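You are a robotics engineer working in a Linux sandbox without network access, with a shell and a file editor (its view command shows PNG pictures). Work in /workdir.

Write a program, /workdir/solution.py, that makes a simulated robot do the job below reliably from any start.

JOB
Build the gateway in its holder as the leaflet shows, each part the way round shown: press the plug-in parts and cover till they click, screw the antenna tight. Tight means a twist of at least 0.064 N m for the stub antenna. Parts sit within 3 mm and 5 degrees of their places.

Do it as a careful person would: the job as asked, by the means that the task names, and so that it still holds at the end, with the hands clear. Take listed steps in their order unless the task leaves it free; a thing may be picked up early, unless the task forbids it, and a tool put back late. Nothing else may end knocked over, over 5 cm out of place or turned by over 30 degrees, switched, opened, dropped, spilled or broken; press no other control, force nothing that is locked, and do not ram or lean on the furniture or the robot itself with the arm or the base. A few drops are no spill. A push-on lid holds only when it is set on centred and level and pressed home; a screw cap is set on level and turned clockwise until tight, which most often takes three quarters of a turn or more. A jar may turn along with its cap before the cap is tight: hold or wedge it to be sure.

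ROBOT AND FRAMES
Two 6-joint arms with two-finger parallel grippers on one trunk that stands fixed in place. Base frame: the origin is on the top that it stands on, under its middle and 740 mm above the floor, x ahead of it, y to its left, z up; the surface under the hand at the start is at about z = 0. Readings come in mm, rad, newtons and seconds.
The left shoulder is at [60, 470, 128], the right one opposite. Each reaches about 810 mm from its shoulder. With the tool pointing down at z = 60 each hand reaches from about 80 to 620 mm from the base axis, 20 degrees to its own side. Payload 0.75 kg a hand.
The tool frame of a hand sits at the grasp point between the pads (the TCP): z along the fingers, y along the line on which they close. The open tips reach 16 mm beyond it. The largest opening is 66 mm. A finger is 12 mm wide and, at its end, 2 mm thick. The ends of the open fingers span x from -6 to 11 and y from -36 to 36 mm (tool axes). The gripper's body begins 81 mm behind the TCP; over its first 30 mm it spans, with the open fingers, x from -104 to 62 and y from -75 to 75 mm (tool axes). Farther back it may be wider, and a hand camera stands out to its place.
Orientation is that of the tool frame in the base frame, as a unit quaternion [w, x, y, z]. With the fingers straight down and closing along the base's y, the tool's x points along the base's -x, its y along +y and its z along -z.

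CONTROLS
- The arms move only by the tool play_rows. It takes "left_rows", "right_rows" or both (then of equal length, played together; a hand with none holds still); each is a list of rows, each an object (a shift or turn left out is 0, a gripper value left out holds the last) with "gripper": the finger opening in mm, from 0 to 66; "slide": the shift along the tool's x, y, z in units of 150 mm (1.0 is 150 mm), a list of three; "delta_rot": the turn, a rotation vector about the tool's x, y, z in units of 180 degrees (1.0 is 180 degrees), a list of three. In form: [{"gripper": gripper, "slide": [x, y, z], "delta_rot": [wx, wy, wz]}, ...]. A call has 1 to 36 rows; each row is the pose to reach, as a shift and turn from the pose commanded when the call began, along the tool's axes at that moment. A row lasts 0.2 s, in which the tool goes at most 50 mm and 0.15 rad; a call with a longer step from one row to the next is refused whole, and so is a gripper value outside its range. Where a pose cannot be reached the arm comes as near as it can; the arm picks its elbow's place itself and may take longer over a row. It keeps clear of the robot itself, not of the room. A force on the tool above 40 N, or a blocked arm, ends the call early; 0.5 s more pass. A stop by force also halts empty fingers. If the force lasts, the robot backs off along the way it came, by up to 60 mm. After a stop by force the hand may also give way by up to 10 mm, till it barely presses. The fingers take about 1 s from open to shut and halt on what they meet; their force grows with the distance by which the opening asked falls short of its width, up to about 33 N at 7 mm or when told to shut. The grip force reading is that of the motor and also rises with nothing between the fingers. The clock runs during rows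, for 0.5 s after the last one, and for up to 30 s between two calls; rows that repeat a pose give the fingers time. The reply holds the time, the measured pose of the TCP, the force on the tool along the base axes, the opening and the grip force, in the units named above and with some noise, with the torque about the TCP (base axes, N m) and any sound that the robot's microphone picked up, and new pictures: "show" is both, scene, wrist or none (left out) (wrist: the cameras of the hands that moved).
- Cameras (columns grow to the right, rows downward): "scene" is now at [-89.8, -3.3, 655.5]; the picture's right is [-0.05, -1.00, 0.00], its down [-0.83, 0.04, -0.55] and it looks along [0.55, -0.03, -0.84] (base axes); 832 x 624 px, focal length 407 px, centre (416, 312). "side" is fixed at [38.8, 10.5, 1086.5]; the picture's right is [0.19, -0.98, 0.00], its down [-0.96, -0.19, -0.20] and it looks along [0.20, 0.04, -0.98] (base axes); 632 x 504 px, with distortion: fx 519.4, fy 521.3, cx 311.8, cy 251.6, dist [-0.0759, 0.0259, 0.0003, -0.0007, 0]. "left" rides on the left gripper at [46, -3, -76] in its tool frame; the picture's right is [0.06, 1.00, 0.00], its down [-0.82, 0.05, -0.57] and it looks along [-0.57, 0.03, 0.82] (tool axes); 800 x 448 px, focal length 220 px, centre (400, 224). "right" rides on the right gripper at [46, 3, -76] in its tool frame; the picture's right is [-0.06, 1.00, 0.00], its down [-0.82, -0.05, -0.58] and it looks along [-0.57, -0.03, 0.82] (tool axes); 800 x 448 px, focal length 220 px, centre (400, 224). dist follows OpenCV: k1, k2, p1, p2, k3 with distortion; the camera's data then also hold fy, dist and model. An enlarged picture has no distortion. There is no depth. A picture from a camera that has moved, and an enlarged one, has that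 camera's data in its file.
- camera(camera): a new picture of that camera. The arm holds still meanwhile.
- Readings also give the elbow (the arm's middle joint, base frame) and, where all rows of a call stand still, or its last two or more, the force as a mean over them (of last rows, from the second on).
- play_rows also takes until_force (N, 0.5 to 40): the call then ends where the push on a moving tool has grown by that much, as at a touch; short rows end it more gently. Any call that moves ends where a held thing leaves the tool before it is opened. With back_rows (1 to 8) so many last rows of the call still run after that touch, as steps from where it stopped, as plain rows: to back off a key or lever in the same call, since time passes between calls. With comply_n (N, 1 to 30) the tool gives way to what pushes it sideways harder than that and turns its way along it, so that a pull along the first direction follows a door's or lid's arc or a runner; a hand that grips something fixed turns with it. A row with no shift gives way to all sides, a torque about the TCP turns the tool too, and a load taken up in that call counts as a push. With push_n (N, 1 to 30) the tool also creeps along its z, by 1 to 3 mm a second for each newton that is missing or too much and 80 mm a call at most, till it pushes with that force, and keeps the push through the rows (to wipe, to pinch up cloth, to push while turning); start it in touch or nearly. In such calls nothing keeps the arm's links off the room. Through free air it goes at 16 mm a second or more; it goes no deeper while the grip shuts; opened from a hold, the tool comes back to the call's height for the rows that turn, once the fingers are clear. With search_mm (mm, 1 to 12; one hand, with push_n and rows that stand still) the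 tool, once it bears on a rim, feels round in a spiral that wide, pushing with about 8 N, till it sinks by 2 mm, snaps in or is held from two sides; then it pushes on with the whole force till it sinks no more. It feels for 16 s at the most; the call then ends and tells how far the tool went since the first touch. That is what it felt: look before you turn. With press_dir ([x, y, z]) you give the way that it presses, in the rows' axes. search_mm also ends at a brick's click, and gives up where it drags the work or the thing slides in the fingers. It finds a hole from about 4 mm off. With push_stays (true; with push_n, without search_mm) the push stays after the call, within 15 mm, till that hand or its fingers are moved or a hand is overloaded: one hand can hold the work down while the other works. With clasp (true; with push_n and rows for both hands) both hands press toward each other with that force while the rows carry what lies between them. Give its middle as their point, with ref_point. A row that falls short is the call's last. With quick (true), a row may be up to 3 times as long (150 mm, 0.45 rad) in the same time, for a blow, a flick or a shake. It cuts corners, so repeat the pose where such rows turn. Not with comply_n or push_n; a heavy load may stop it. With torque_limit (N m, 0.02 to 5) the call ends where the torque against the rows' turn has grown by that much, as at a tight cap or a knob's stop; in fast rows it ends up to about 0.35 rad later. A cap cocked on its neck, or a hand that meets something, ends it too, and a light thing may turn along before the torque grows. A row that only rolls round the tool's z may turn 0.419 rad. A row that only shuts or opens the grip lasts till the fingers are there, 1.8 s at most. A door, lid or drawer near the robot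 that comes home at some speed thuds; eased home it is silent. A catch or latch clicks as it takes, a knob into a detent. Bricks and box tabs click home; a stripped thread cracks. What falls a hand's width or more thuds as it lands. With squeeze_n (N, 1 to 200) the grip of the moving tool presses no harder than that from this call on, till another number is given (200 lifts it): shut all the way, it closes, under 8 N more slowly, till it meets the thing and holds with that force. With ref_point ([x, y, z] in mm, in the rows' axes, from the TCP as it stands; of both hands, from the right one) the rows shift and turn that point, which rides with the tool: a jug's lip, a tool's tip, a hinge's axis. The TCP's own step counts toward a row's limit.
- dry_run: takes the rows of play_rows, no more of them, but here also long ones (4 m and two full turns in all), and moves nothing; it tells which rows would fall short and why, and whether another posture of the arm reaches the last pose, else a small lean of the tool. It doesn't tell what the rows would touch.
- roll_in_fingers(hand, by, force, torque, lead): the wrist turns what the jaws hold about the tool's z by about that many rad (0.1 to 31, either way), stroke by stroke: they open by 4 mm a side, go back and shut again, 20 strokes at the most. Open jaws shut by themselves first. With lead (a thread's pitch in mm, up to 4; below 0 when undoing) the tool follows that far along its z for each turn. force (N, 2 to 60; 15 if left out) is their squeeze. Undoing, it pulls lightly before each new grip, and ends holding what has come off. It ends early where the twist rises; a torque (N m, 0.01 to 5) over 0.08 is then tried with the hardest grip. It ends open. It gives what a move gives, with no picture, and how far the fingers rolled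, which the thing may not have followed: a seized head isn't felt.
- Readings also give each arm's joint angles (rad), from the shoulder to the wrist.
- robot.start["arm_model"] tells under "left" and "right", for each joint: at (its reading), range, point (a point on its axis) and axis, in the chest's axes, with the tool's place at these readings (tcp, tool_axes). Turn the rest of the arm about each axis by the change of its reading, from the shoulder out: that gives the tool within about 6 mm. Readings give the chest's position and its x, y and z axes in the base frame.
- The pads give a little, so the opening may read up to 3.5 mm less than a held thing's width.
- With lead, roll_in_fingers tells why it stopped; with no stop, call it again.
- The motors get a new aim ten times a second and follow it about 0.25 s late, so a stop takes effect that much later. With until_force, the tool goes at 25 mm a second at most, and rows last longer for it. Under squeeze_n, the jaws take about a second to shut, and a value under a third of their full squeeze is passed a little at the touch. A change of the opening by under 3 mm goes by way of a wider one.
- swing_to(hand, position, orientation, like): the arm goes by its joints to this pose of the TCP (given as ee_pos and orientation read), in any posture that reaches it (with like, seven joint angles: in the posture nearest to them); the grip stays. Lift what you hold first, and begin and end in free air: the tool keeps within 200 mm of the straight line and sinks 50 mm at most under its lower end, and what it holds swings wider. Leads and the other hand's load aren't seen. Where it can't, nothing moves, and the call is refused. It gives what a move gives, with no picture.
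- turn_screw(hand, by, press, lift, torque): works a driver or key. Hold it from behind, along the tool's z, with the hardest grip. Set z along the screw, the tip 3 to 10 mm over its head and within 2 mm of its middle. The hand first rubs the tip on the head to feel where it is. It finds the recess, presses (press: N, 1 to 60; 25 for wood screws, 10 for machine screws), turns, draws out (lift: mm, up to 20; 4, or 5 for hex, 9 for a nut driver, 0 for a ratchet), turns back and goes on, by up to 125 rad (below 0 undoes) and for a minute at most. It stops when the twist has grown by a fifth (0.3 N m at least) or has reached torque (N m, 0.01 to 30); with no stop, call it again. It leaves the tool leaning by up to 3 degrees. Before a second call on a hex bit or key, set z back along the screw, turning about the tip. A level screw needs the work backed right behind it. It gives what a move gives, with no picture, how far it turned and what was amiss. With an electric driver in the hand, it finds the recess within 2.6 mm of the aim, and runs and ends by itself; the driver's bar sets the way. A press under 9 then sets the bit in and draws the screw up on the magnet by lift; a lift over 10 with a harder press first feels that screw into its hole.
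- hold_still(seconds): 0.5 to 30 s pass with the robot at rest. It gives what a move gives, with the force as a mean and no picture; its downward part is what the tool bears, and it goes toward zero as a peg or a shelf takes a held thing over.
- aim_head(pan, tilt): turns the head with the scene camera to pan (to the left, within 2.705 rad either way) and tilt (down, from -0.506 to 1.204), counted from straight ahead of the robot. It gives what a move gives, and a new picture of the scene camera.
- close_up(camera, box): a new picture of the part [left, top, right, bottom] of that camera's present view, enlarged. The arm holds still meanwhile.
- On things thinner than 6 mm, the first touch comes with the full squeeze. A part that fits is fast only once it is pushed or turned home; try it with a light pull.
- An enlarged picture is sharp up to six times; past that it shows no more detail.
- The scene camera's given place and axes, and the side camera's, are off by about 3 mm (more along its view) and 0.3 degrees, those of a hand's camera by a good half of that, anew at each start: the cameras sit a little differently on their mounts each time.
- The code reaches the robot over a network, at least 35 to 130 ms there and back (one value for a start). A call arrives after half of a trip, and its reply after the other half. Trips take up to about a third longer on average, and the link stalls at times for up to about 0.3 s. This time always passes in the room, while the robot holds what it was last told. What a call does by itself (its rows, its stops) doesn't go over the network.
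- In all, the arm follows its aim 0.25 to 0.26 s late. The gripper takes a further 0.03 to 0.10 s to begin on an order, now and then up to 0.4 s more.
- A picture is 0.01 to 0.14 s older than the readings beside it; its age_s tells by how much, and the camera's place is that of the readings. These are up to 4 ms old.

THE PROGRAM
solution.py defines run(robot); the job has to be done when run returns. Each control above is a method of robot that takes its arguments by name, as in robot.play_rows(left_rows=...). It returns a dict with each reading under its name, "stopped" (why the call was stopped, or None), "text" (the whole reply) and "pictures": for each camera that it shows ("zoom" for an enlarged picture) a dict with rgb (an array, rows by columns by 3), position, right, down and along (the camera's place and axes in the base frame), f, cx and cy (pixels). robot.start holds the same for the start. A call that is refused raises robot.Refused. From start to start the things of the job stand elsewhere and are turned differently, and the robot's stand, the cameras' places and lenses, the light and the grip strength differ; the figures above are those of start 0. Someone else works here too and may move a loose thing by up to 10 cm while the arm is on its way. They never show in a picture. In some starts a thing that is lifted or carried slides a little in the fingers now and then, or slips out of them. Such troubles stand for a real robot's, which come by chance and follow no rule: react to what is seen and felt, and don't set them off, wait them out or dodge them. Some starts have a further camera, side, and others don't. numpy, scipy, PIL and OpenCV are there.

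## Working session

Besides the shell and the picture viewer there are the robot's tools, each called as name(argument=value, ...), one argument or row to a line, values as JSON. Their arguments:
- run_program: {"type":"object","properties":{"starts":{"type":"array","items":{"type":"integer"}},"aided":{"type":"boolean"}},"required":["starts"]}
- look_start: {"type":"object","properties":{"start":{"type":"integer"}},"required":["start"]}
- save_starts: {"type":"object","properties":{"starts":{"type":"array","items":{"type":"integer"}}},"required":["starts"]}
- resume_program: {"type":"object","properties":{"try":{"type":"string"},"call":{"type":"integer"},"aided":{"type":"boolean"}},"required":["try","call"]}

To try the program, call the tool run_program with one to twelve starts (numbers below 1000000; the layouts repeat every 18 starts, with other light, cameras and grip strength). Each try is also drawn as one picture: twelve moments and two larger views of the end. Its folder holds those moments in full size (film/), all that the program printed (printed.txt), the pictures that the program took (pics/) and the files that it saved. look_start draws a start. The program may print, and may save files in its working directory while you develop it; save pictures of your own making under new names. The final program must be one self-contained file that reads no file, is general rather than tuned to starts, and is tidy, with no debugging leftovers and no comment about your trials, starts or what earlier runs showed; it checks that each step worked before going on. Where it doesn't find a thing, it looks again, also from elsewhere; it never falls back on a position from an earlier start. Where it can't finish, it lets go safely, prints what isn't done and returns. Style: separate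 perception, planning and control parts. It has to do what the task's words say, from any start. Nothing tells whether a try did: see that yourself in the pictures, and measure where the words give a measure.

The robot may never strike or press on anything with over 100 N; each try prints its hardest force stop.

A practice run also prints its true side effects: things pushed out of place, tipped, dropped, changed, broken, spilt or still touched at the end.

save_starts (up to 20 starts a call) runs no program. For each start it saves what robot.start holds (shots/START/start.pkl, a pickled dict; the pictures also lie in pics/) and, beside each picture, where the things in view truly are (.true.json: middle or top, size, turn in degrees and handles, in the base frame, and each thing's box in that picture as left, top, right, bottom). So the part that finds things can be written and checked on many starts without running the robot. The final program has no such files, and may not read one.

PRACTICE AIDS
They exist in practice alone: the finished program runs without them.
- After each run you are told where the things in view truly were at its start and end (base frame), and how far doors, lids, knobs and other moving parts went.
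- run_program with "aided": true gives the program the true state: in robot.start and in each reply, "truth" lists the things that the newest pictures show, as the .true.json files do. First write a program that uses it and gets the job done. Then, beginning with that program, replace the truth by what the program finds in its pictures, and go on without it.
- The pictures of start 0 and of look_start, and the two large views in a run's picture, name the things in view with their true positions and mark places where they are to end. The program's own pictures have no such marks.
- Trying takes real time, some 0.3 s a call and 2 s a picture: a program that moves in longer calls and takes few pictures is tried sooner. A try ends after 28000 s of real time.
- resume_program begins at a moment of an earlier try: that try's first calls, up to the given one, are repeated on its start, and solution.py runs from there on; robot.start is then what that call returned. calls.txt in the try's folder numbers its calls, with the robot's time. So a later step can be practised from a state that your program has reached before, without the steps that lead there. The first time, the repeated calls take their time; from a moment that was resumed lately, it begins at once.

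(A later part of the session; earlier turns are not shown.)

```bash
cd /workdir && cat src/g_plan.py
```

```text
# ======================================================================================
# Planning: reach, clearance, grips and routes
# ======================================================================================

FAR = 30.0
LOOK_BACK = {True: 40.0, False: 60.0}
HOVER = 28.0
STEEPEST = 56.0


class Chain:
    """An arm's kinematics. The joints are waist, shoulder and elbow, and the wrist's twist, pitch and roll."""

    LOW, HIGH = np.array([-2.4, -1.0, 0.36, -1.7, 0.25, -2.93]), np.array([2.4, 1.35, 2.75, 1.7, 2.1, 2.93])
    RESERVE = np.array([0.2, 0.05, 0.15, 0.2, 0.08, 0.1])

    def __init__(self, description, chest):
        points = np.vstack([np.array(description["point"], float)[[1, 3, 5]], description["tcp"]])
        self.base = chest @ shift(*points[0])
        self.upper, self.fore, self.hand = (float(length) for length in np.linalg.norm(np.diff(points, axis=0), axis=1))
        self.shoulder, self.to_base = self.base[:3, 3], inverse(self.base)

    def tool_at(self, joints):
        waist, shoulder, elbow, twist, pitch, roll = np.degrees(joints)
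        return (self.base @ about("z", waist) @ about("y", shoulder) @ shift(z=self.upper) @ about("y", elbow)
                @ shift(z=self.fore) @ about("z", twist) @ about("y", pitch) @ about("z", roll) @ shift(z=self.hand))

    def joints_for(self, tool):
        """The joints for a pose; for one beyond reach, those of the stretched arm."""
        local = self.to_base @ tool
        x, y, z = local[:3, 3] - self.hand * local[:3, 2]
        waist, out = math.atan2(y, x), math.hypot(x, y)
        cosine = (out ** 2 + z ** 2 - self.upper ** 2 - self.fore ** 2) / (2 * self.upper * self.fore)
        elbow = math.acos(max(-1.0, min(cosine, 1.0)))
        shoulder = math.atan2(out, z) - math.atan2(self.fore * math.sin(elbow), self.upper + self.fore * math.cos(elbow))
        rest = (turn((0, 0, waist)) @ turn((0, shoulder + elbow, 0))).T @ local[:3, :3]
        return np.array([waist, shoulder, elbow, math.atan2(rest[1, 2], rest[0, 2]),
                         math.acos(max(-1.0, min(rest[2, 2], 1.0))), math.atan2(rest[2, 1], -rest[2, 0])])

    def jacobian(self, joints, point=(0, 0, 0)):
        """How a point of the tool's frame shifts and turns with each joint."""
        here = self.tool_at(joints) @ shift(*point)
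        return np.array([difference(self.tool_at(joints + step) @ shift(*point), here) for step in np.eye(6) * 1e-4]).T * 1e4

    def strain(self, joints):
        """A cost that grows near the limits of the joints and is infinite beyond them."""
        spare = np.minimum(joints - self.LOW, self.HIGH - joints)
        return math.inf if spare.min() < 0 else float(np.sum(np.maximum(1 - spare / 0.4, 0) ** 2) * 3)


class Bulk:
    """A model's solids and points on their edges, for measuring clearance."""

    def __init__(self, model, spacing):
        solids = [solid for solid in model.solids if not solid.flat]
        self.normals = np.vstack([solid.normals for solid in solids])
        self.offsets = np.concatenate([solid.offsets for solid in solids])
        self.firsts = np.cumsum([0] + [len(solid.offsets) for solid in solids[:-1]])
        self.points = model.skin(spacing)
        self.low, self.high = self.points.min(0) - FAR, self.points.max(0) + FAR

    def distance(self, points):
        near = points[np.all((points > self.low) & (points < self.high), axis=1)]
        if not len(near):
            return FAR
        return min(FAR, float(np.maximum.reduceat(near @ self.normals.T - self.offsets, self.firsts, axis=1).min()))

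    def clearance(self, other, other_in_self):
        return min(self.distance(apply(other_in_self, other.points)),
                   other.distance(apply(inverse(other_in_self), self.points)))


@functools.lru_cache(maxsize=None)
def bulk_of(kind):
    return Bulk(kind.bulk, 3.0 if kind.small else 20.0 if kind is LEAFLET else 6.0)


@functools.lru_cache(maxsize=None)
def finger_bulk(gap):
    return Bulk(finger_model(gap), 4.0)


GRIPPER_BULK = Bulk(gripper_model(), 14.0)


class Room:
    """All that a hand has to keep clear of."""

    def __init__(self, stand, things, without=None, offset=np.eye(4)):
        self.obstacles = [(stand, inverse(offset))] + [(bulk_of(thing.kind), inverse(offset @ thing.pose))
                                                       for thing in things
                                                       if thing.pose is not None and thing is not without]

    def clearance(self, bulk, place, floor=0.0):
        points = apply(place, bulk.points)
        nearest = float(points[:, 2].min()) - floor
        for obstacle, to_obstacle in self.obstacles:
            nearest = min(nearest, obstacle.clearance(bulk, to_obstacle @ place))
        return min(nearest, FAR)

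    def crowding(self, tool, gap, floor=0.0):
        """A cost that grows as a hand comes near things and is infinite where it would touch them."""
        fingers = self.clearance(finger_bulk(round(gap)), tool, floor)
        body = self.clearance(GRIPPER_BULK, tool, floor + 3)
        if fingers < 0.3 or body < 4:
            return math.inf
        return 4 * max(1 - fingers / 4, 0) ** 2 + 6 * max(1 - body / 22, 0) ** 2


class Grip:
    """One way to hold a part: the tool's pose in the part's frame."""

    def __init__(self, tool, width, spare, cost):
        self.tool, self.width, self.spare, self.cost = tool, width, spare, cost
        self.axial = lean(-tool[:3, 2]) < 1


@functools.lru_cache(maxsize=None)
def grips_of(kind):
    grips, over = [], about("y", 180)
    for rank, (centre, axis, width, spare) in enumerate(kind.holds):
        yaws = range(0, 360, 30) if kind is ANTENNA else (90, 270) if axis == "x" else (0, 180)
        tilts = range(-180, 180, 10) if kind.small else range(-30, 31, 10)
        for yaw, tilt in itertools.product(yaws, (0, -40, 40, -50, 50, -90, 90) if kind is ANTENNA else tilts):
            corner = 5 * abs(math.sin(math.radians(tilt))) * (abs(tilt) <= 60)
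            tip = FINGERTIP * (0, 0, 1) if kind is ANTENNA and not tilt else FINGERTIP
            tool = shift(*centre) @ shift(z=corner) @ about("z", yaw) @ over @ about("y", tilt) @ shift(*-tip)
            if bulk_of(kind).clearance(finger_bulk(round(width + 4)), tool) > 0:
                cost = rank * (0.5 if kind.holds[0][1] != axis else 4) + min(abs(tilt), 60) ** 2 / 800
                grips.append(Grip(tool, width, spare, cost + (12 if kind is ANTENNA and tilt else 0)))
    return grips


class Move:
    """How one arm takes a part from where it lies to its seat, or else to a better place on the table."""

    def __init__(self, arm, grip, target, final, cost):
        self.arm, self.grip, self.target, self.final, self.cost = arm, grip, target, final, cost
        self.opening = self.release = grip.width + 6
        self.in_guides = False


def is_upright(tool):
    """Whether a tool points down steeply enough, with its fingers about level."""
    return tool[2, 2] < -math.cos(math.radians(STEEPEST)) and abs(tool[2, 1]) < 0.55


def look_pose(kind, grasp):
    return grasp @ shift(z=-LOOK_BACK[kind.small])


def seats_of(kind, seat):
    """The poses in which a part sits the right way round in its seat."""
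    return [seat @ about("z", yaw) for yaw in range(0, 360, 30 if kind is ANTENNA else kind.period)]


def nearest_seat(kind, seat, place):
    return min(seats_of(kind, seat), key=lambda other: apart(other, place)[1])


def offset_from(kind, seat, place):
    """How far a part is from its seat: sideways (mm), upward (mm) and by turn (degrees)."""
    local = inverse(seat) @ place
    axis = kind.axis
    angle = (apart(nearest_seat(kind, seat, place), place)[1] if axis is None
             else math.degrees(math.acos(np.clip(local[axis, axis], -1, 1))))
    step = apply(local, kind.middle) - kind.middle
    return float(np.linalg.norm(step[:2])), float(step[2]), angle


def is_in_guides(kind, seat, place):
    """Whether a small part stands in its socket or on its post, so that it only needs to be made fast."""
    aside, above, angle = offset_from(kind, seat, place)
    slack = 3.0 if kind.wedges else 2.0 if kind is ANTENNA else 1.0
    return kind.small and aside < 1.8 * slack and angle < 4 * slack and above < kind.entry + 1


class Planner:
    """Chooses the arm, the grip and, where no single move will do, a place to set the part down between."""

    def __init__(self, arms, stand, things):
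        self.arms, self.stand, self.things = arms, Bulk(stand, 15.0), things

    def room(self, without=None, offset=np.eye(4)):
        return Room(self.stand, self.things, without, offset)

    def reach(self, arm, grip, kind, place):
        """The cost of holding a part at a pose and above it, leaving aside what is in the way."""
        tool = place @ grip.tool
        if not is_upright(tool):
            return math.inf
        poses = (tool, look_pose(kind, tool), shift(z=kind.entry + HOVER) @ tool)
        stretch = max(np.linalg.norm((tool[:3, 3] - arm.chain.shoulder)[:2]) - 560, 0) / 20
        return max(arm.chain.strain(arm.aim(p)) for p in poses) + stretch + lean(-tool[:3, 2]) ** 2 / 1500

    def allows(self, arm, tool, part):
        """Whether an arm that holds a part can take this pose without touching anything."""
        room = self.room(part)
        return (is_upright(tool) and arm.reaches(arm.aim(tool)) and room.clearance(GRIPPER_BULK, tool) > 2
                and room.clearance(finger_bulk(round(arm.gap + 2)), tool, -3.0) > -0.5)

    def ways(self, kind, places, room, spare):
        """All moves that can hold a part at one of these poses, by (arm, grip)."""
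        moves = {}
        for arm, grip in itertools.product(self.arms, grips_of(kind)):
            costs = [self.reach(arm, grip, kind, place) for place in places]
            for cost, place in sorted(zip(costs, places), key=lambda option: option[0])[:4]:
                if cost < math.inf:
                    tool, floor = place @ grip.tool, min(kind.lowest(place), 6.0)
                    cost += max(room.crowding(p, grip.width + spare, floor) for p in (tool, tool @ shift(z=-20)))
                if cost < math.inf and ((arm, grip) not in moves or cost < moves[arm, grip].cost):
                    moves[arm, grip] = Move(arm, grip, place, True, cost)
        return moves

    def plan(self, part, seat, bare, near=None, offset=np.eye(4)):
        """The next move for a part, or None. near is an arm that had best stay as it stands."""
        kind, room = part.kind, self.room(part)
        source_room = self.room(part, offset)
        picks = self.ways(kind, [part.pose], source_room, 6)
        for move in picks.values():
            move.cost += move.grip.cost
            if near is not None:
                move.cost += 4 if move.arm is not near else min(apart(part.pose @ move.grip.tool, near.tool)[1] / 12, 4)
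        seated = is_in_guides(kind, seat, part.pose)
        fits = self.ways(kind, [nearest_seat(kind, seat, part.pose)] if seated else seats_of(kind, seat), room, 4)
        moves = [Move(*key, fits[key].target, True, picks[key].cost + fits[key].cost) for key in picks
                 if key in fits and (key[1].axial or not (seated and kind is ANTENNA))]
        if picks and not seated and min((move.cost for move in moves), default=math.inf) > (40 if kind is ANTENNA else 9):
            moves += self.detours(part, picks, fits, room, bare, needed=not moves)
        if not moves:
            return None
        move = min(moves, key=lambda m: m.cost)
        move.opening = self.opening(move.grip, part.pose, source_room, move.grip.spare)
        move.release, move.in_guides = self.opening(move.grip, move.target, room, 12), seated
        return move

    @staticmethod
    def opening(grip, place, room, most):
        """How wide the fingers may open round a part without coming near other things."""
        for spare in range(most, 6, -3):
            if room.clearance(finger_bulk(min(round(grip.width + spare), 66)), place @ grip.tool, -FAR) > 3:
                return grip.width + spare
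        return grip.width + 6

    def detours(self, part, picks, fits, room, bare, needed):
        """Moves that stand a part where it can be taken to its seat, or else lay it where it can be stood up."""
        kind, found = part.kind, []
        stages = [(kind.rests[0], list(fits.values()))] if kind is not ANTENNA else []
        for rest in kind.rests[1:] if needed else ():
            for side in (rest, inverse(rest)):
                stages.append((side, [Move(arm, grip, None, False, 8) for arm in self.arms for grip in grips_of(kind)
                                      if is_upright(grip.tool) and is_upright(side @ grip.tool)
                                      and (kind is not ANTENNA or (arm, grip) in fits)]))
        for rest, onward in stages:
            legs = [sorted((m for m in picks.values() if is_upright(rest @ m.grip.tool)), key=lambda m: m.cost)[:10],
                    sorted(onward, key=lambda m: m.cost + m.grip.cost)[:16]]
            if all(legs) and not found:
                found = self.stagings(kind, rest, legs, room, bare)
        return found

    def stagings(self, kind, rest, legs, room, bare):
        """Moves to bare spots where one of the first leg's grips sets a part down and one of the second's takes it."""
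        spots = [np.array([x, y, 0.0]) for x in range(70, 500, 35) for y in range(-420, 421, 35)]
        spots = [spot for spot in spots if all(any(200 < np.linalg.norm((spot - m.arm.chain.shoulder)[:2]) < 570
                                                   for m in leg) for leg in legs)]
        spots = [spot for spot in spots if bare(spot, 0.5 * kind.span + 14)]
        options, found = [], []
        for spot, yaw in itertools.product(spots[::len(spots) // 24 + 1], range(0, 360, 30)):
            place = kind.resting(rest, yaw, spot)
            ranked = [sorted(((m.cost + extra * m.grip.cost + self.reach(m.arm, m.grip, kind, place), m) for m in leg),
                             key=lambda entry: entry[0])[:3] for extra, leg in enumerate(legs)]
            options.append((sum(leg[0][0] for leg in ranked), place, ranked))
        for _, place, ranked in sorted(options, key=lambda option: option[0])[:50]:
            best = [min(((cost + room.crowding(place @ m.grip.tool, m.grip.width + 12), m) for cost, m in leg),
                        key=lambda entry: entry[0]) for leg in ranked]
            cost = best[0][0] + best[1][0] + 4 * (1 - room.clearance(bulk_of(kind), place, -FAR) / FAR)
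            if cost < math.inf:
                found.append(Move(best[0][1].arm, best[0][1].grip, place, False, cost + 6))
        return found

    def route(self, arm, tool, gap, part=None, in_tool=None):
        """Joint waypoints from where an arm is to a pose, clear of everything, or None."""
        room, start, end = self.room(part), arm.joints, arm.aim(tool)
        bulks = [(finger_bulk(round(gap)), np.eye(4)), (GRIPPER_BULK, np.eye(4))]
        bulks += [] if part is None else [(bulk_of(part.kind), in_tool)]
        best, best_spare = None, -math.inf
        for height, radius in ((0, 700), (110, 700), (130, 470), (180, 470), (130, 370), (220, 330), (330, 300)):
            waypoints = [start, self.drawn_in(arm, start, height, radius), self.drawn_in(arm, end, height, radius), end]
            poses = [arm.tool_at(joints) for a, b in zip(waypoints, waypoints[1:])
                     for joints in np.linspace(a, b, int(np.abs(b - a) @ (500, 500, 400, 120, 120, 80) / 25) + 2)[1:]]
            spare = math.inf
            for place in poses:
                wanted = min(22, 2 + 0.35 * min(apart(place, arm.tool)[0], apart(place, tool)[0]))
                spare = min([spare] + [room.clearance(bulk, place @ inner, 6.0) - wanted for bulk, inner in bulks])
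                if spare < best_spare:
                    break
            if spare >= 0:
                return waypoints[1:]
            if spare > best_spare:
                best, best_spare = waypoints[1:], spare
        return best if best_spare > -14 else None

    @staticmethod
    def drawn_in(arm, joints, height, radius):
        """Joints that lift the tool to a height and bring it within a radius of the shoulder and within reach."""
        tool = arm.tool_at(joints)
        outward = (tool[:3, 3] - arm.chain.shoulder) * (1, 1, 0)
        distance = np.linalg.norm(outward)
        if tool[2, 3] >= height and distance <= radius:
            return joints
        for inward in np.arange(max(distance - radius, 0), distance - 150, 12):
            drawn = arm.aim(shift(*(UP * max(height - tool[2, 3], 0) - unit(outward) * inward)) @ tool)
            if arm.chain.strain(drawn) < math.inf and np.abs(drawn - joints).max() < 1.8:
                return drawn
        return joints
```

```bash
cd /workdir && cat src/h_arm.py
```

```text
# ======================================================================================
# Control
# ======================================================================================


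class Setback(Exception):
    """A step did not work out; the job goes on from a safe state."""


def eased(start, end, shares):
    return [start + (end - start) * share for share in shares]


class Arm:
    """One arm with soft joints.

    Its readings differ from what the cameras show by small joint offsets and a shift of its base, which the hand's
    camera measures. Each joint also trails its command by an amount that depends on the way it last moved.
    """

    RUN_UP = 0.008
    STIFFNESS = np.array([70, 235, 220, 77, 45, 11]) * 1000.0
    USUAL_ERRORS = np.array([0.02, 0.015, 0.015, 0.025, 0.04, 0.05, 4, 4, 0.5])

    def __init__(self, robot, side):
        self.robot, self.side = robot, side
        chest = pose(np.array(robot.start["chest axes"], float).T, robot.start["chest position"])
        self.chain = Chain(robot.start["arm_model"][side], chest)
        self.offsets, self.base_shift, self.calibrated = np.zeros(6), np.zeros(3), False
        self.trims, self.clicked = np.zeros((2, 6)), False
        self.note(robot.start)
        self.command, self.goal, self.in_step = self.joints, self.joints, False

    def note(self, reply):
        w, x, y, z = reply[self.side + "_orientation"]
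        self.reading = pose(Rotation.from_quat([x, y, z, w]).as_matrix(), reply[self.side + "_ee_pos"])
        self.joints = self.chain.joints_for(self.reading)
        self.gap, self.force = float(reply[self.side + "_finger_gap"]), np.array(reply[self.side + "_wrist_force"])
        sounds = " ".join(line for line in reply.get("text", "").splitlines() if line.startswith("heard"))
        self.reply, self.clicked = reply, self.clicked or "snap" in sounds or "click" in sounds

    def tool_at(self, joints):
        """The true pose of the tool at some joint readings."""
        return shift(*self.base_shift) @ self.chain.tool_at(joints + self.offsets)

    @property
    def tool(self):
        return self.tool_at(self.joints)

    def aim(self, tool):
        """The joint readings at which the tool truly has this pose."""
        return self.chain.joints_for(shift(*-self.base_shift) @ tool) - self.offsets

    def reaches(self, joints):
        within = np.all((joints > Chain.LOW - Chain.RESERVE) & (joints < Chain.HIGH + Chain.RESERVE))
        return bool(within and joints[2] + self.offsets[2] > 0.1)

    def calibrate(self, tool):
        """Takes this for the tool's present true pose, and explains it by the least errors."""
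        causes = np.c_[self.chain.jacobian(self.joints), np.eye(6)[:, :3]] * self.USUAL_ERRORS
        self.base_shift = (np.linalg.pinv(causes) @ difference(tool, self.reading) * self.USUAL_ERRORS)[6:]
        self.offsets = (self.aim(tool) + self.offsets - self.joints + math.pi) % (2 * math.pi) - math.pi
        self.calibrated = True

    def lead(self, joints, sense=0):
        """How far the command must lie beyond joints that arrive in the given senses; 0 pushes neither way."""
        radius = np.linalg.norm((self.chain.tool_at(joints)[:3, 3] - self.chain.shoulder)[:2])
        sag = np.array([0, -0.04 * radius, -10.5, 0, 0, 0]) / 1000
        friction = np.array([4.5, 0.027 * radius, 7.5, 2.5, 2.5, 4.5]) / 1000
        return sag + sense * friction + (self.trims[0] * (1 - sense) + self.trims[1] * (1 + sense)) / 2

    def play(self, commands, gap=None, quick=False, **options):
        """Sends joint commands as rows, with more rows between those that lie too far apart."""
        longest, widest = (130, 0.42) if quick else (45, 0.14)
        rows, last = [], self.command
        for command in commands:
            distance, angle = apart(self.chain.tool_at(last), self.chain.tool_at(command))
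            angle = max(math.radians(angle), np.abs(command - last).max())
            rows += list(np.linspace(last, command, int(max(distance / longest, angle / widest)) + 2)[1:])
            last = command
        for first in range(0, len(rows), 36):
            origin = inverse(self.chain.tool_at(self.command))
            steps = [origin @ self.chain.tool_at(command) for command in rows[first:first + 36]]
            steps = [{"slide": (step[:3, 3] / 150).tolist(), "delta_rot": (turn_vector(step) / math.pi).tolist(),
                      **({} if gap is None else {"gripper": float(np.clip(gap, 0, 66))})} for step in steps]
            self.note(self.robot.play_rows(**{self.side + "_rows": steps}, **({"quick": True} if quick else {}), **options))
            self.command = rows[first:first + 36][-1]
            if self.reply["stopped"] or "out of reach" in self.reply["text"]:
                self.lose_step()
                raise Setback(f"the {self.side} arm was stopped: {self.reply['stopped'] or 'out of reach'}")

    def lose_step(self):
        """After the robot has moved by itself, its command is only roughly known."""
        self.goal, self.in_step = self.joints, False
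        self.command = self.joints + self.lead(self.joints)

    def get_in_step(self):
        """Gives an absolute command, so that the rows' origin is known exactly. The hand must be in free air."""
        if not self.in_step:
            command = self.joints + self.lead(self.joints)
            place = self.chain.tool_at(command)
            x, y, z, w = Rotation.from_matrix(place[:3, :3]).as_quat()
            self.note(self.robot.swing_to(hand=self.side, position=place[:3, 3].tolist(), orientation=[w, x, y, z],
                                          like=self.reply[self.side + "_joint angles"]))
            self.command, self.goal, self.in_step = command, self.joints, True

    def commands_along(self, path):
        """Commands that take the joints along a path in which each keeps to one sense."""
        change = path[-1] - self.goal
        sense, self.goal = np.sign(change) * (np.abs(change) > 0.001), path[-1]
        return [joints + self.lead(joints, sense) for joints in path]

    def travel(self, waypoints, gap=None, stride=55.0):
        """Goes quickly by way of joint waypoints, starting and ending gently."""
        self.get_in_step()
        corners = np.array([self.goal] + list(waypoints))
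        lengths = np.abs(np.diff(corners, axis=0)) * (500, 450, 350, 200, 220, 160)
        marks = np.r_[0, np.cumsum(np.linalg.norm(lengths, axis=1) + 1e-6)]
        shares = np.linspace(0, 1, int(marks[-1] / stride) + 4)[1:]
        shares = (shares + shares ** 2 * (3 - 2 * shares)) / 2
        path = np.array([np.interp(shares * marks[-1], marks, column) for column in corners.T]).T
        commands = [command for joints in path for command in self.commands_along([joints])]
        self.play(commands + commands[-1:], gap, quick=True)

    def line(self, tool, stride):
        """Joints along the straight line from the last goal toward a pose, as far as the arm reaches."""
        start, path = self.tool_at(self.goal), [self.goal]
        step = difference(tool, start)
        count = int(max(np.linalg.norm(step[:3]) / stride, np.linalg.norm(step[3:]) / 0.1)) + 1
        for share in np.linspace(0, 1, count + 1)[1:]:
            joints = self.aim(nudged(start, step * share))
            if np.abs(joints - path[-1]).max() > 0.6 or not self.reaches(joints):
                break
            path.append(joints)
        return path[1:] or path

    def glide(self, tool, gap=None, stride=12.0):
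        commands = self.commands_along(self.line(tool, stride))
        self.play(commands[:-1] + eased(([self.command] + commands)[-2], commands[-1], (0.6, 0.88, 1)), gap)

    def settle(self, tool, onward, tolerance, gap=None):
        """Comes to rest exactly at a pose, each time by the same short run-up in the sense in which it is to go on."""
        goal, path = self.aim(tool), self.line(tool, 12)
        if np.abs(path[-1] - goal).max() > 0.01:
            raise Setback(f"the {self.side} arm cannot reach that far")
        sense = np.where(self.aim(shift(*onward) @ tool) > goal - 0.0005, 1, -1)
        command = goal + self.lead(goal, sense)
        swing = self.lead(goal, sense) - self.lead(goal, -sense) + sense * self.RUN_UP
        rows = self.commands_along(path)[:-1]
        for attempt in range(10):
            self.play(rows + [command - swing * share for share in (1, 1, 0.5, 0)], gap)
            command, rows = command + np.clip(goal - self.joints, -0.008, 0.008) / (attempt + 1.3), []
            if self.miss(tool) < tolerance * (1 + 0.02 * attempt ** 2):
                break
        side = (sense > 0).astype(int), np.arange(6)
        self.trims[side] = np.clip(self.trims[side] + 0.7 * (command - goal - self.lead(goal, sense)), -0.012, 0.012)
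        self.goal = goal

    def miss(self, tool):
        """How far the fingertips are from where this pose has them; their height counts less."""
        step = difference(self.tool @ shift(*FINGERTIP), tool @ shift(*FINGERTIP))
        return float(np.linalg.norm(step * (1, 1, 0.4, 20, 20, 20)))

    def set_gap(self, gap):
        """Moves the fingers once the arm has stopped pushing, since their motion would shake it onward."""
        self.relax()
        self.play([self.command], gap)

    def relax(self):
        """Stops pushing on whatever the hand touches."""
        self.goal = self.joints
        self.play(eased(self.command, self.joints + self.lead(self.joints), (0.5, 1)))

    def descend(self, tool, beyond=2.0):
        """Goes down in short steps to a pose, and on beyond it, till the hand is borne or something clicks."""
        height, least = self.tool[2, 3] - tool[2, 3], math.inf
        while height > -beyond and not self.clicked:
            before, height = self.tool[2, 3], max(height - 3, -beyond)
            self.glide(shift(z=height) @ tool, stride=3)
            least = min(least, self.force[2])
            stuck = before - self.tool[2, 3] < 1.2 and self.tool[2, 3] - tool[2, 3] > height + 3.5
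            if stuck or self.force[2] > min(least + 9, 20):
                return

    def load(self, point, force):
        """How far to wind the joints up to push a point of the tool's frame straight down.

        A mere lower aim would also push sideways, since the joints differ in stiffness.
        """
        return -force * self.chain.jacobian(self.joints, point)[2] / self.STIFFNESS

    def bear(self, tool, point, force, radius=0.0):
        """Bears down with the hand at its present height over a pose. With a radius, it rubs twice round that pose."""
        over = shift(z=self.tool[2, 3] - tool[2, 3]) @ tool
        angles = np.linspace(0, 4 * math.pi, 17 if radius else 0)
        radii = radius * np.minimum(1, np.minimum(angles / (2 * math.pi) + 0.5, 4 * math.pi - angles))
        commands = [command for a, r in zip(angles, radii)
                    for command in self.commands_along([self.aim(shift(r * math.cos(a), r * math.sin(a)) @ over)])]
        self.goal = self.aim(shift(z=4) @ over)
        commands = np.array(commands + self.commands_along([self.aim(over)])) + self.load(point, force)
        self.play(eased(self.command, commands[0], (0.5,)) + list(commands))

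    def centre(self, tool, point, force, tries=6):
        """Bears down lightly and leans the hand harder and harder toward a pose, till it has slid over it."""
        beyond = np.zeros(3)
        for _ in range(tries):
            error = (apply(tool, point) - apply(self.tool, point)) * (1, 1, 0)
            if self.clicked or np.linalg.norm(error) < 0.7:
                return
            beyond = unit(error) * (max(beyond @ unit(error), 0) + min(np.linalg.norm(error), 1.5))
            self.goal = self.joints
            target = self.aim(shift(*(beyond + UP * (self.tool[2, 3] - tool[2, 3]))) @ tool)
            self.play(eased(self.command, self.commands_along([target])[0] + self.load(point, force), (0.5, 1)))

    def roll(self, angle, gap=None, **options):
        """Turns the wrist's last joint alone to an angle."""
        step = np.r_[np.zeros(5), angle - self.goal[5]]
        self.goal = self.goal + step
        self.play([self.command + step], gap, **options)

    def twist(self, angle):
        """Turns on to an angle in short steps, and gives the mean torque that the wrist reports about its axis."""
        torques = []
        for step in np.linspace(self.goal[5], angle, 7)[1:]:
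            self.roll(step)
            torques.append(-np.dot(self.reply[self.side + "_torque"], self.tool[:3, 2]))
        return float(np.mean(torques))

    def screw(self, opening, torque):
        """Turns what stands between the open fingers clockwise till it bears this torque. Tells whether it does.

        Each stroke runs the thread down with a light squeeze and ends with a firm one, under which the pads slip
        well before the thread can strip. The wrist's own friction is measured with open fingers.
        """
        self.roll(-2.6, quick=True)
        self.roll(-2.4)
        friction = self.twist(-1.8)
        try:
            for _ in range(8):
                self.play([self.command], 0, squeeze_n=11)
                self.roll(2.0)
                self.play([self.command] * 3, 0, squeeze_n=32)
                borne = self.twist(2.6) - friction
                self.set_gap(opening)
                if borne > torque:
                    return True
                self.roll(-2.4, quick=True)
            return False
        finally:
            self.play([self.command], opening, squeeze_n=200)
```

```bash
cd /workdir && cat src/i_job.py
```

```text
# ======================================================================================
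# The job
# ======================================================================================

MOST_SETBACKS, MOST_MOVES = 14, 45
DOWN = np.array([0.0, 0.0, -10.0])
OUTSIDE = (SIGNAL, POWER, ANTENNA)
BY_SIZE = [LEAFLET, HOLDER, BOARD, COVER, ANTENNA, INPUT, RADIO, RELAY, CELL, SIGNAL, POWER]


class Hold:
    """A part between the fingers: its pose in the tool's frame, and where it was taken from."""

    def __init__(self, part, move, in_tool):
        self.part, self.kind, self.move, self.arm = part, part.kind, move, move.arm
        self.in_tool, self.source = in_tool, part.pose

    @property
    def pose(self):
        return self.arm.tool @ self.in_tool

    def tool_for(self, place, above=0.0):
        return shift(z=above) @ place @ inverse(self.in_tool)

    def is_firm(self):
        return -5 < self.arm.gap - self.move.grip.width < 2.5


class Job:
    def __init__(self, robot):
        self.robot, self.eyes = robot, Eyes(robot)
        self.arms = [Arm(robot, side) for side in ("left", "right")]
        self.leaflet, self.holder = Thing(LEAFLET), Thing(HOLDER)
        self.parts = [Thing(kind, seat) for kind, seat in STEPS]
        self.things = [self.leaflet, self.holder] + self.parts
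        self.stand = stand_model([arm.chain.shoulder for arm in self.arms], self.eyes.lenses["scene"].pose[:3, 3])
        self.planner = Planner(self.arms, self.stand, self.things)
        self.working, self.map, self.hold = set(self.arms), None, None

    def do(self):
        for arm in self.arms:
            self.eyes.find_mount(arm)
        self.build()

    def build(self):
        setbacks, surveyed = 0, self.map is not None
        for _ in range(MOST_MOVES):
            part = next((part for part in self.parts if not part.fitted), None)
            if part is None or setbacks > MOST_SETBACKS:
                break
            try:
                if not surveyed:
                    self.survey(part)
                surveyed = True
                self.advance(part)
            except (Setback, self.robot.Refused) as setback:
                print(f"Setback with the {part.kind.name}: {setback}")
                setbacks, surveyed = setbacks + 1, False
                self.recover()
        self.recover()
        missing = [part.kind.name for part in self.parts if not part.fitted]
        print("Not fitted: " + ", ".join(missing) if missing else "The gateway is built.")

    # ---- Getting about ----

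    def go(self, arm, tool, gap=None):
        """Takes a hand, with what it holds, through free air to a pose."""
        hold = self.hold if self.hold is not None and self.hold.arm is arm else None
        load = () if hold is None else (hold.part, hold.in_tool)
        waypoints = self.planner.route(arm, tool, max(gap or 0, arm.gap), *load)
        if waypoints is None:
            raise Setback("no clear way for the hand")
        self.working.add(arm)
        arm.travel(waypoints, gap, 55.0 if hold is None else 36.0)

    def park(self, arm):
        if arm in self.working:
            side = math.copysign(1, arm.chain.shoulder[1])
            self.go(arm, shift(*(arm.chain.shoulder + (200, 40 * side, 170))) @ about("y", 180), 66)
            self.working.discard(arm)

    def employ(self, arm):
        for other in self.arms:
            if other is not arm:
                self.park(other)
        if not arm.calibrated and self.holder.pose is not None:
            toward = (self.holder.pose[:3, 3] - arm.chain.shoulder) * (1, 1, 0)
            spot = arm.chain.shoulder * (1, 1, 0) + unit(toward) * min(np.linalg.norm(toward) - 10, 520) + UP * 125
            self.go(arm, shift(*spot) @ about("z", heading(toward)) @ about("y", 180), 66)
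            self.take_bearings(arm, leeway=30)

    def recover(self):
        """Lays down what is held, and takes both hands out of the way."""
        for attempt in range(4):
            try:
                if self.hold is not None:
                    self.put_back(self.hold, attempt)
                for arm in list(self.working):
                    arm.relax()
                    if arm.tool[2, 3] < 90:
                        arm.glide(arm.tool @ shift(z=-30), stride=8)
                    self.park(arm)
                    arm.calibrated = False
                return
            except (Setback, self.robot.Refused) as setback:
                print(f"Setback while clearing the hands: {setback}")

    def put_back(self, hold, attempt):
        """Sets a part down where it came from or, if that has failed, on what is straight below it."""
        arm = hold.arm
        hold.part.snapped |= arm.clicked
        arm.relax()
        if arm.gap < 4:
            hold.part.pose, self.hold = hold.pose, None
            hold.part.lose()
        elif hold.part.snapped or apart(hold.pose, hold.source)[0] < 7 or attempt > 1:
            self.let_go(hold, hold.move.release)
        elif attempt == 0:
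            arm.glide(shift(z=max(0.0, 75 - hold.kind.lowest(hold.pose))) @ arm.tool, stride=8)
            self.set_down(hold, hold.source)
        else:
            arm.descend(shift(z=-hold.kind.lowest(hold.pose)) @ arm.tool, beyond=20)
            self.let_go(hold, hold.move.release)

    # ---- Looking ----

    def survey(self, wanted=None):
        """Finds all loose things anew. What the scene camera does not show is looked for with the hands' cameras."""
        before = {part: part.pose for part in self.parts if not part.fitted and part is not wanted}
        for part in self.parts:
            if not part.fitted:
                part.lose()
        for arm in self.arms:
            self.park(arm)
        search = Search(self.eyes.whole("scene"), functools.partial(self.eyes.close_up, "scene"), self.things,
                        [(self.stand, np.eye(4))])
        for thing in self.missing():
            search.find(thing)
        for part, place in before.items():
            if part.pose is None and place is not None and not search.is_taken(part.kind, place):
                part.pose = place
        self.map = search.map
        self.sweep()

    def missing(self):
        return sorted((thing for thing in self.things if thing.pose is None), key=lambda t: BY_SIZE.index(t.kind))

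    def sweep(self):
        """Looks down on one stretch of the table after another while a part or the holder is missing."""
        spots = [np.array([x, y, 0.0]) for x in (150, 370) for y in (-330, -110, 110, 330)]
        while spots and (wanted := [thing for thing in self.missing() if thing.kind is not LEAFLET]):
            last = wanted[0].lost_at
            spot = spots.pop(0 if last is None else int(np.argmin([np.linalg.norm(spot - last) for spot in spots])))
            arm = min(self.arms, key=lambda arm: np.linalg.norm(spot - arm.chain.shoulder))
            outward = (spot - arm.chain.shoulder) * (1, 1, 0)
            self.employ(arm)
            self.go(arm, shift(*(spot + UP * 150 + unit(outward) * 40)) @ about("z", heading(outward)) @ about("y", 190), 66)
            view, fingers = self.eyes.from_hand(arm)
            search = Search(view, lambda points: self.eyes.from_hand(arm, points)[0], self.things,
                            [(self.stand, np.eye(4))] + fingers, radius=380)
            for thing in wanted:
                search.find(thing)

    def assembly(self, for_kind=None):
        """What has been built so far as one kind of thing, with most trust in what the next part goes onto."""
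        model = Model()
        model.add(HOLDER.model, np.eye(4), 1.0 if for_kind in (None, BOARD, COVER) else 0.1)
        for part in self.parts:
            if part.fitted:
                model.add(part.kind.model, part.seat, 0.5 if part.kind.small else 1.0)
        return Kind("gateway", model, {})

    def take_bearings(self, arm, for_kind=None, load=(), leeway=0):
        """Measures where the tool truly is from how its camera sees the holder, unless that view is doubtful."""
        fit = self.eyes.fixed(arm, self.assembly(for_kind), self.holder.pose, load, leeway)
        distance, angle = apart(fit.pose, self.holder.pose)
        if fit.score > 0.35 and fit.doubt()[0] < 1 and distance < leeway + 5 and angle < 2.5 + leeway / 4:
            arm.calibrate(self.holder.pose @ inverse(fit.pose) @ arm.tool)
        elif not arm.calibrated:
            raise Setback("the hand's camera does not make out the holder")

    def measure(self, hold, place):
        """Measures how a part sits in the fingers. Tells whether it can be brought to a place like that."""
        fit = self.eyes.held(hold.arm, hold.kind, hold.in_tool)
        in_tool = inverse(hold.arm.tool) @ fit.pose
        if hold.kind.axis is not None:
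            in_tool = hold.kind.rolled_like(in_tool, hold.in_tool)
        if fit.score < 0.4 or not self.planner.allows(hold.arm, place @ inverse(in_tool), hold.part):
            return False
        hold.in_tool = in_tool
        return hold.is_firm()

    def is_on_holder(self, part):
        middle = apply(inverse(self.holder.pose), part.middle)
        return bool(np.all(np.abs(middle[:2]) < HOLDER.size[:2] / 2 + 15))

    # ---- Taking a part ----

    def advance(self, part):
        """Makes one move with a part: to its seat if that can be done, else to where it can be gripped better."""
        if part.pose is None or self.holder.pose is None:
            raise Setback("it was not found")
        move = self.inspect(part)
        part.snapped &= move.in_guides
        if part.snapped:
            self.check(move.arm, part)
            return
        if move.in_guides and part.kind is ANTENNA:
            self.tighten(part, move)
            return
        hold = self.grip(part, move)
        if move.in_guides and self.seat(hold):
            self.finish(hold)
            return
        hold.arm.glide(hold.tool_for(part.pose, part.kind.entry + HOVER), stride=8)
        if not hold.is_firm():
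            raise Setback("it did not come along")
        if move.final:
            self.fit(hold)
        else:
            self.set_down(hold, move.target)

    def inspect(self, part):
        """Brings a hand over a part, and settles on a move from what that hand's camera shows."""
        seat, surveyed, rehearsed = self.holder.pose @ part.seat, part.middle, None
        move = self.planner.plan(part, seat, self.map.is_bare)
        for _ in range(5):
            if move is None:
                raise Setback("there is no way to grip it")
            arm, on_holder = move.arm, self.is_on_holder(part)
            self.employ(arm)
            if self.needs_rehearsal(part, move, rehearsed):
                self.rehearse(part, move)
                rehearsed = move
            self.go(arm, look_pose(part.kind, part.pose @ move.grip.tool), min(move.grip.width + 30, 66))
            if on_holder:
                self.take_bearings(arm, part.kind, [(part.kind.model, part.pose)], leeway=12)
            seen = self.eyes.lying(arm, part, self.things)
            if seen is None:
                part.not_at.append(part.middle)
                raise Setback("it is not where it was")
            part.pose, part.not_at = seen, []
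            drift = part.middle - surveyed
            drift *= np.linalg.norm(drift) < 15 and not on_holder
            move = self.planner.plan(part, seat, self.map.is_bare, arm, shift(*drift))
            if move is not None and move.arm is arm and not self.needs_rehearsal(part, move, rehearsed):
                distance, angle = apart(look_pose(part.kind, part.pose @ move.grip.tool), arm.tool)
                if distance < 30 and angle < 16:
                    return move
        raise Setback("it does not keep still")

    def needs_rehearsal(self, part, move, rehearsed):
        if part.kind.small or not move.final or self.is_on_holder(part):
            return False
        return rehearsed is None or rehearsed.arm is not move.arm or apart(rehearsed.grip.tool, move.grip.tool)[1] > 15

    def rehearse(self, part, move):
        """Takes bearings with the empty hand over the seat of a part so big that it will block the camera's view."""
        self.go(move.arm, shift(z=part.kind.entry + HOVER - 8) @ move.target @ move.grip.tool, 66)
        for leeway in (12, 0):
            self.take_bearings(move.arm, part.kind, leeway=leeway)

    def grip(self, part, move):
        arm, kind = move.arm, part.kind
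        grasp = part.pose @ move.grip.tool
        standoff = FINGERTIP[2] - apply(inverse(move.grip.tool), kind.corners)[:, 2].min() + 4
        standoff, onward = shift(z=-min(standoff, 24)), grasp[:3, 2] * 10
        arm.settle(grasp @ standoff, onward, 2.5, move.opening)
        fit = self.eyes.again(arm, kind, part.pose, placed(self.things, without=part))
        if fit.score < 0.4:
            raise Setback("it is no longer under the hand")
        part.pose = fit.pose
        grasp = part.pose @ move.grip.tool
        if arm.miss(grasp @ standoff) > 1.0:
            arm.settle(grasp @ standoff, onward, 1.0)
        arm.clicked = False
        arm.glide(grasp, stride=6)
        self.hold = Hold(part, move, inverse(move.grip.tool))
        arm.set_gap(0)
        self.hold.in_tool[[0, 2], 3] = apply(inverse(arm.tool), part.pose[:3, 3])[[0, 2]]
        if not self.hold.is_firm():
            raise Setback("the fingers do not hold it as planned")
        return self.hold

    def let_go(self, hold, gap):
        arm = hold.arm
        hold.part.pose = hold.pose
        arm.set_gap(gap)
        self.hold = None
        arm.glide(look_pose(hold.kind, arm.tool), stride=8)

    def set_down(self, hold, place):
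        arm = hold.arm
        self.go(arm, hold.tool_for(place, HOVER))
        arm.glide(hold.tool_for(place, 12 if self.measure(hold, place) else HOVER - 4), stride=5)
        arm.descend(hold.tool_for(place), beyond=20)
        self.let_go(hold, hold.move.grip.width + 12)

    # ---- Fitting a part ----

    def fit(self, hold):
        """Takes a part over its seat, aims it by the hand's camera and seats it. It keeps off the cover's walls."""
        arm, kind, seat = hold.arm, hold.kind, hold.move.target
        aside = self.holder.pose[:3, 1] * math.copysign(6, hold.part.seat[1, 3]) * (kind in OUTSIDE)
        self.go(arm, shift(*aside) @ hold.tool_for(seat, kind.entry + HOVER))
        self.aim_at(hold, seat, leeway=12)
        if kind in OUTSIDE:
            arm.glide(shift(*aside) @ hold.tool_for(seat, kind.entry + 10), stride=6)
        for _ in range(3):
            arm.settle(hold.tool_for(seat, kind.entry + 4), DOWN - aside, 1.5)
            self.aim_at(hold, seat)
            arm.settle(hold.tool_for(seat, kind.entry + 3), DOWN - aside / 2, 0.65)
            if self.seat(hold):
                self.finish(hold)
                return
            arm.relax()
            arm.glide(hold.tool_for(seat, kind.entry + 8), stride=5)
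        raise Setback("it does not go into its seat")

    def aim_at(self, hold, seat, leeway=0):
        if not self.measure(hold, seat):
            raise Setback("it does not sit in the fingers as planned")
        if hold.kind.small:
            self.take_bearings(hold.arm, hold.kind, [(hold.kind.model, hold.pose)], leeway)

    def seat(self, hold):
        """Brings a part down into its seat. Tells whether it went home; a wedged part is let go, not pulled out."""
        arm, kind = hold.arm, hold.kind
        tool, point = hold.tool_for(hold.move.target), hold.in_tool[:3, 3]

        def is_above(height):
            return not arm.clicked and arm.tool[2, 3] - tool[2, 3] > height

        arm.descend(shift(z=kind.proud) @ tool)
        for radius in (1.5, 2.5):
            if is_above(kind.proud + 1.2):
                arm.centre(tool, point, 2)
            if is_above(kind.proud + 1.2):
                arm.bear(tool, point, 4, radius)
                arm.descend(shift(z=kind.proud) @ tool)
        if not kind.clicks:
            return not is_above(kind.proud + 2)
        for rubbed in (False, True):
            if rubbed and not arm.clicked:
                arm.bear(tool, point, 8, 1.2)
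            for force in np.arange(6, kind.force + 1, 4):
                if is_above(1.2) or kind.wedges:
                    arm.centre(tool, point, 3)
                if not arm.clicked and arm.force[2] < 30 and (force < 12 or not is_above(kind.proud + 3)):
                    arm.bear(tool, point, force)
        if kind.wedges and not arm.clicked and not is_above(kind.proud):
            self.let_go(hold, hold.move.release)
            raise Setback("it does not click")
        return arm.clicked

    def finish(self, hold):
        """Lets a seated part go. The antenna's thread is started first, if the hand stands in line with it."""
        arm, part = hold.arm, hold.part
        part.snapped = arm.clicked and hold.kind.clicks
        in_line = hold.kind is ANTENNA and hold.move.grip.axial
        if in_line:
            arm.bear(hold.tool_for(hold.move.target), hold.in_tool[:3, 3], 4)
            arm.roll(2.6)
        self.let_go(hold, hold.move.release)
        if in_line:
            self.tighten(part, hold.move)
        elif hold.kind is not ANTENNA:
            self.check(arm, part)

    def tighten(self, part, move):
        """Screws the antenna, which stands on its post, tight."""
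        arm, seat = move.arm, self.holder.pose @ part.seat
        grasp = min((shift(z=1) @ place @ move.grip.tool for place in seats_of(ANTENNA, seat)),
                    key=lambda tool: apart(tool, arm.tool)[1] + arm.chain.strain(arm.aim(tool)) * 10)
        arm.settle(shift(z=30) @ grasp, DOWN, 2.0, move.opening)
        self.take_bearings(arm, ANTENNA, [(ANTENNA.model, part.pose)])
        fit = self.eyes.again(arm, ANTENNA, part.pose, [(self.assembly().model, self.holder.pose)])
        if fit.score < 0.35 or not is_in_guides(ANTENNA, seat, fit.pose):
            raise Setback("it does not stand on its post")
        opening = move.grip.width + 12
        arm.settle(grasp, DOWN, 0.8)
        arm.set_gap(opening)
        tight = arm.screw(opening, 1.25 * ANTENNA_TORQUE)
        arm.glide(shift(z=LOOK_BACK[True]) @ arm.tool, stride=8)
        if not tight:
            raise Setback("it does not get tight")
        self.check(arm, part)

    def check(self, arm, part):
        """Counts a part as fitted if the camera of the hand that has just let it go shows it in its seat."""
        kind = part.kind
        seat = nearest_seat(kind, self.holder.pose @ part.seat, part.pose)
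        self.take_bearings(arm, kind, [(kind.model, seat)], leeway=6)
        fit = self.eyes.again(arm, kind, seat, [(self.assembly().model, self.holder.pose)])
        if fit.score < 0.35:
            raise Setback("it is not seen in its place")
        aside, above, angle = offset_from(kind, seat, fit.pose)
        slack = 1.0 if not kind.small and not part.snapped else 2.0
        part.fitted = max(aside, abs(above)) < 2.2 * slack and angle < (12 if kind.small else 2.2 * slack)
        part.pose, part.snapped = seat if part.fitted else fit.pose, part.snapped and part.fitted


def run(robot):
    Job(robot).do()
```

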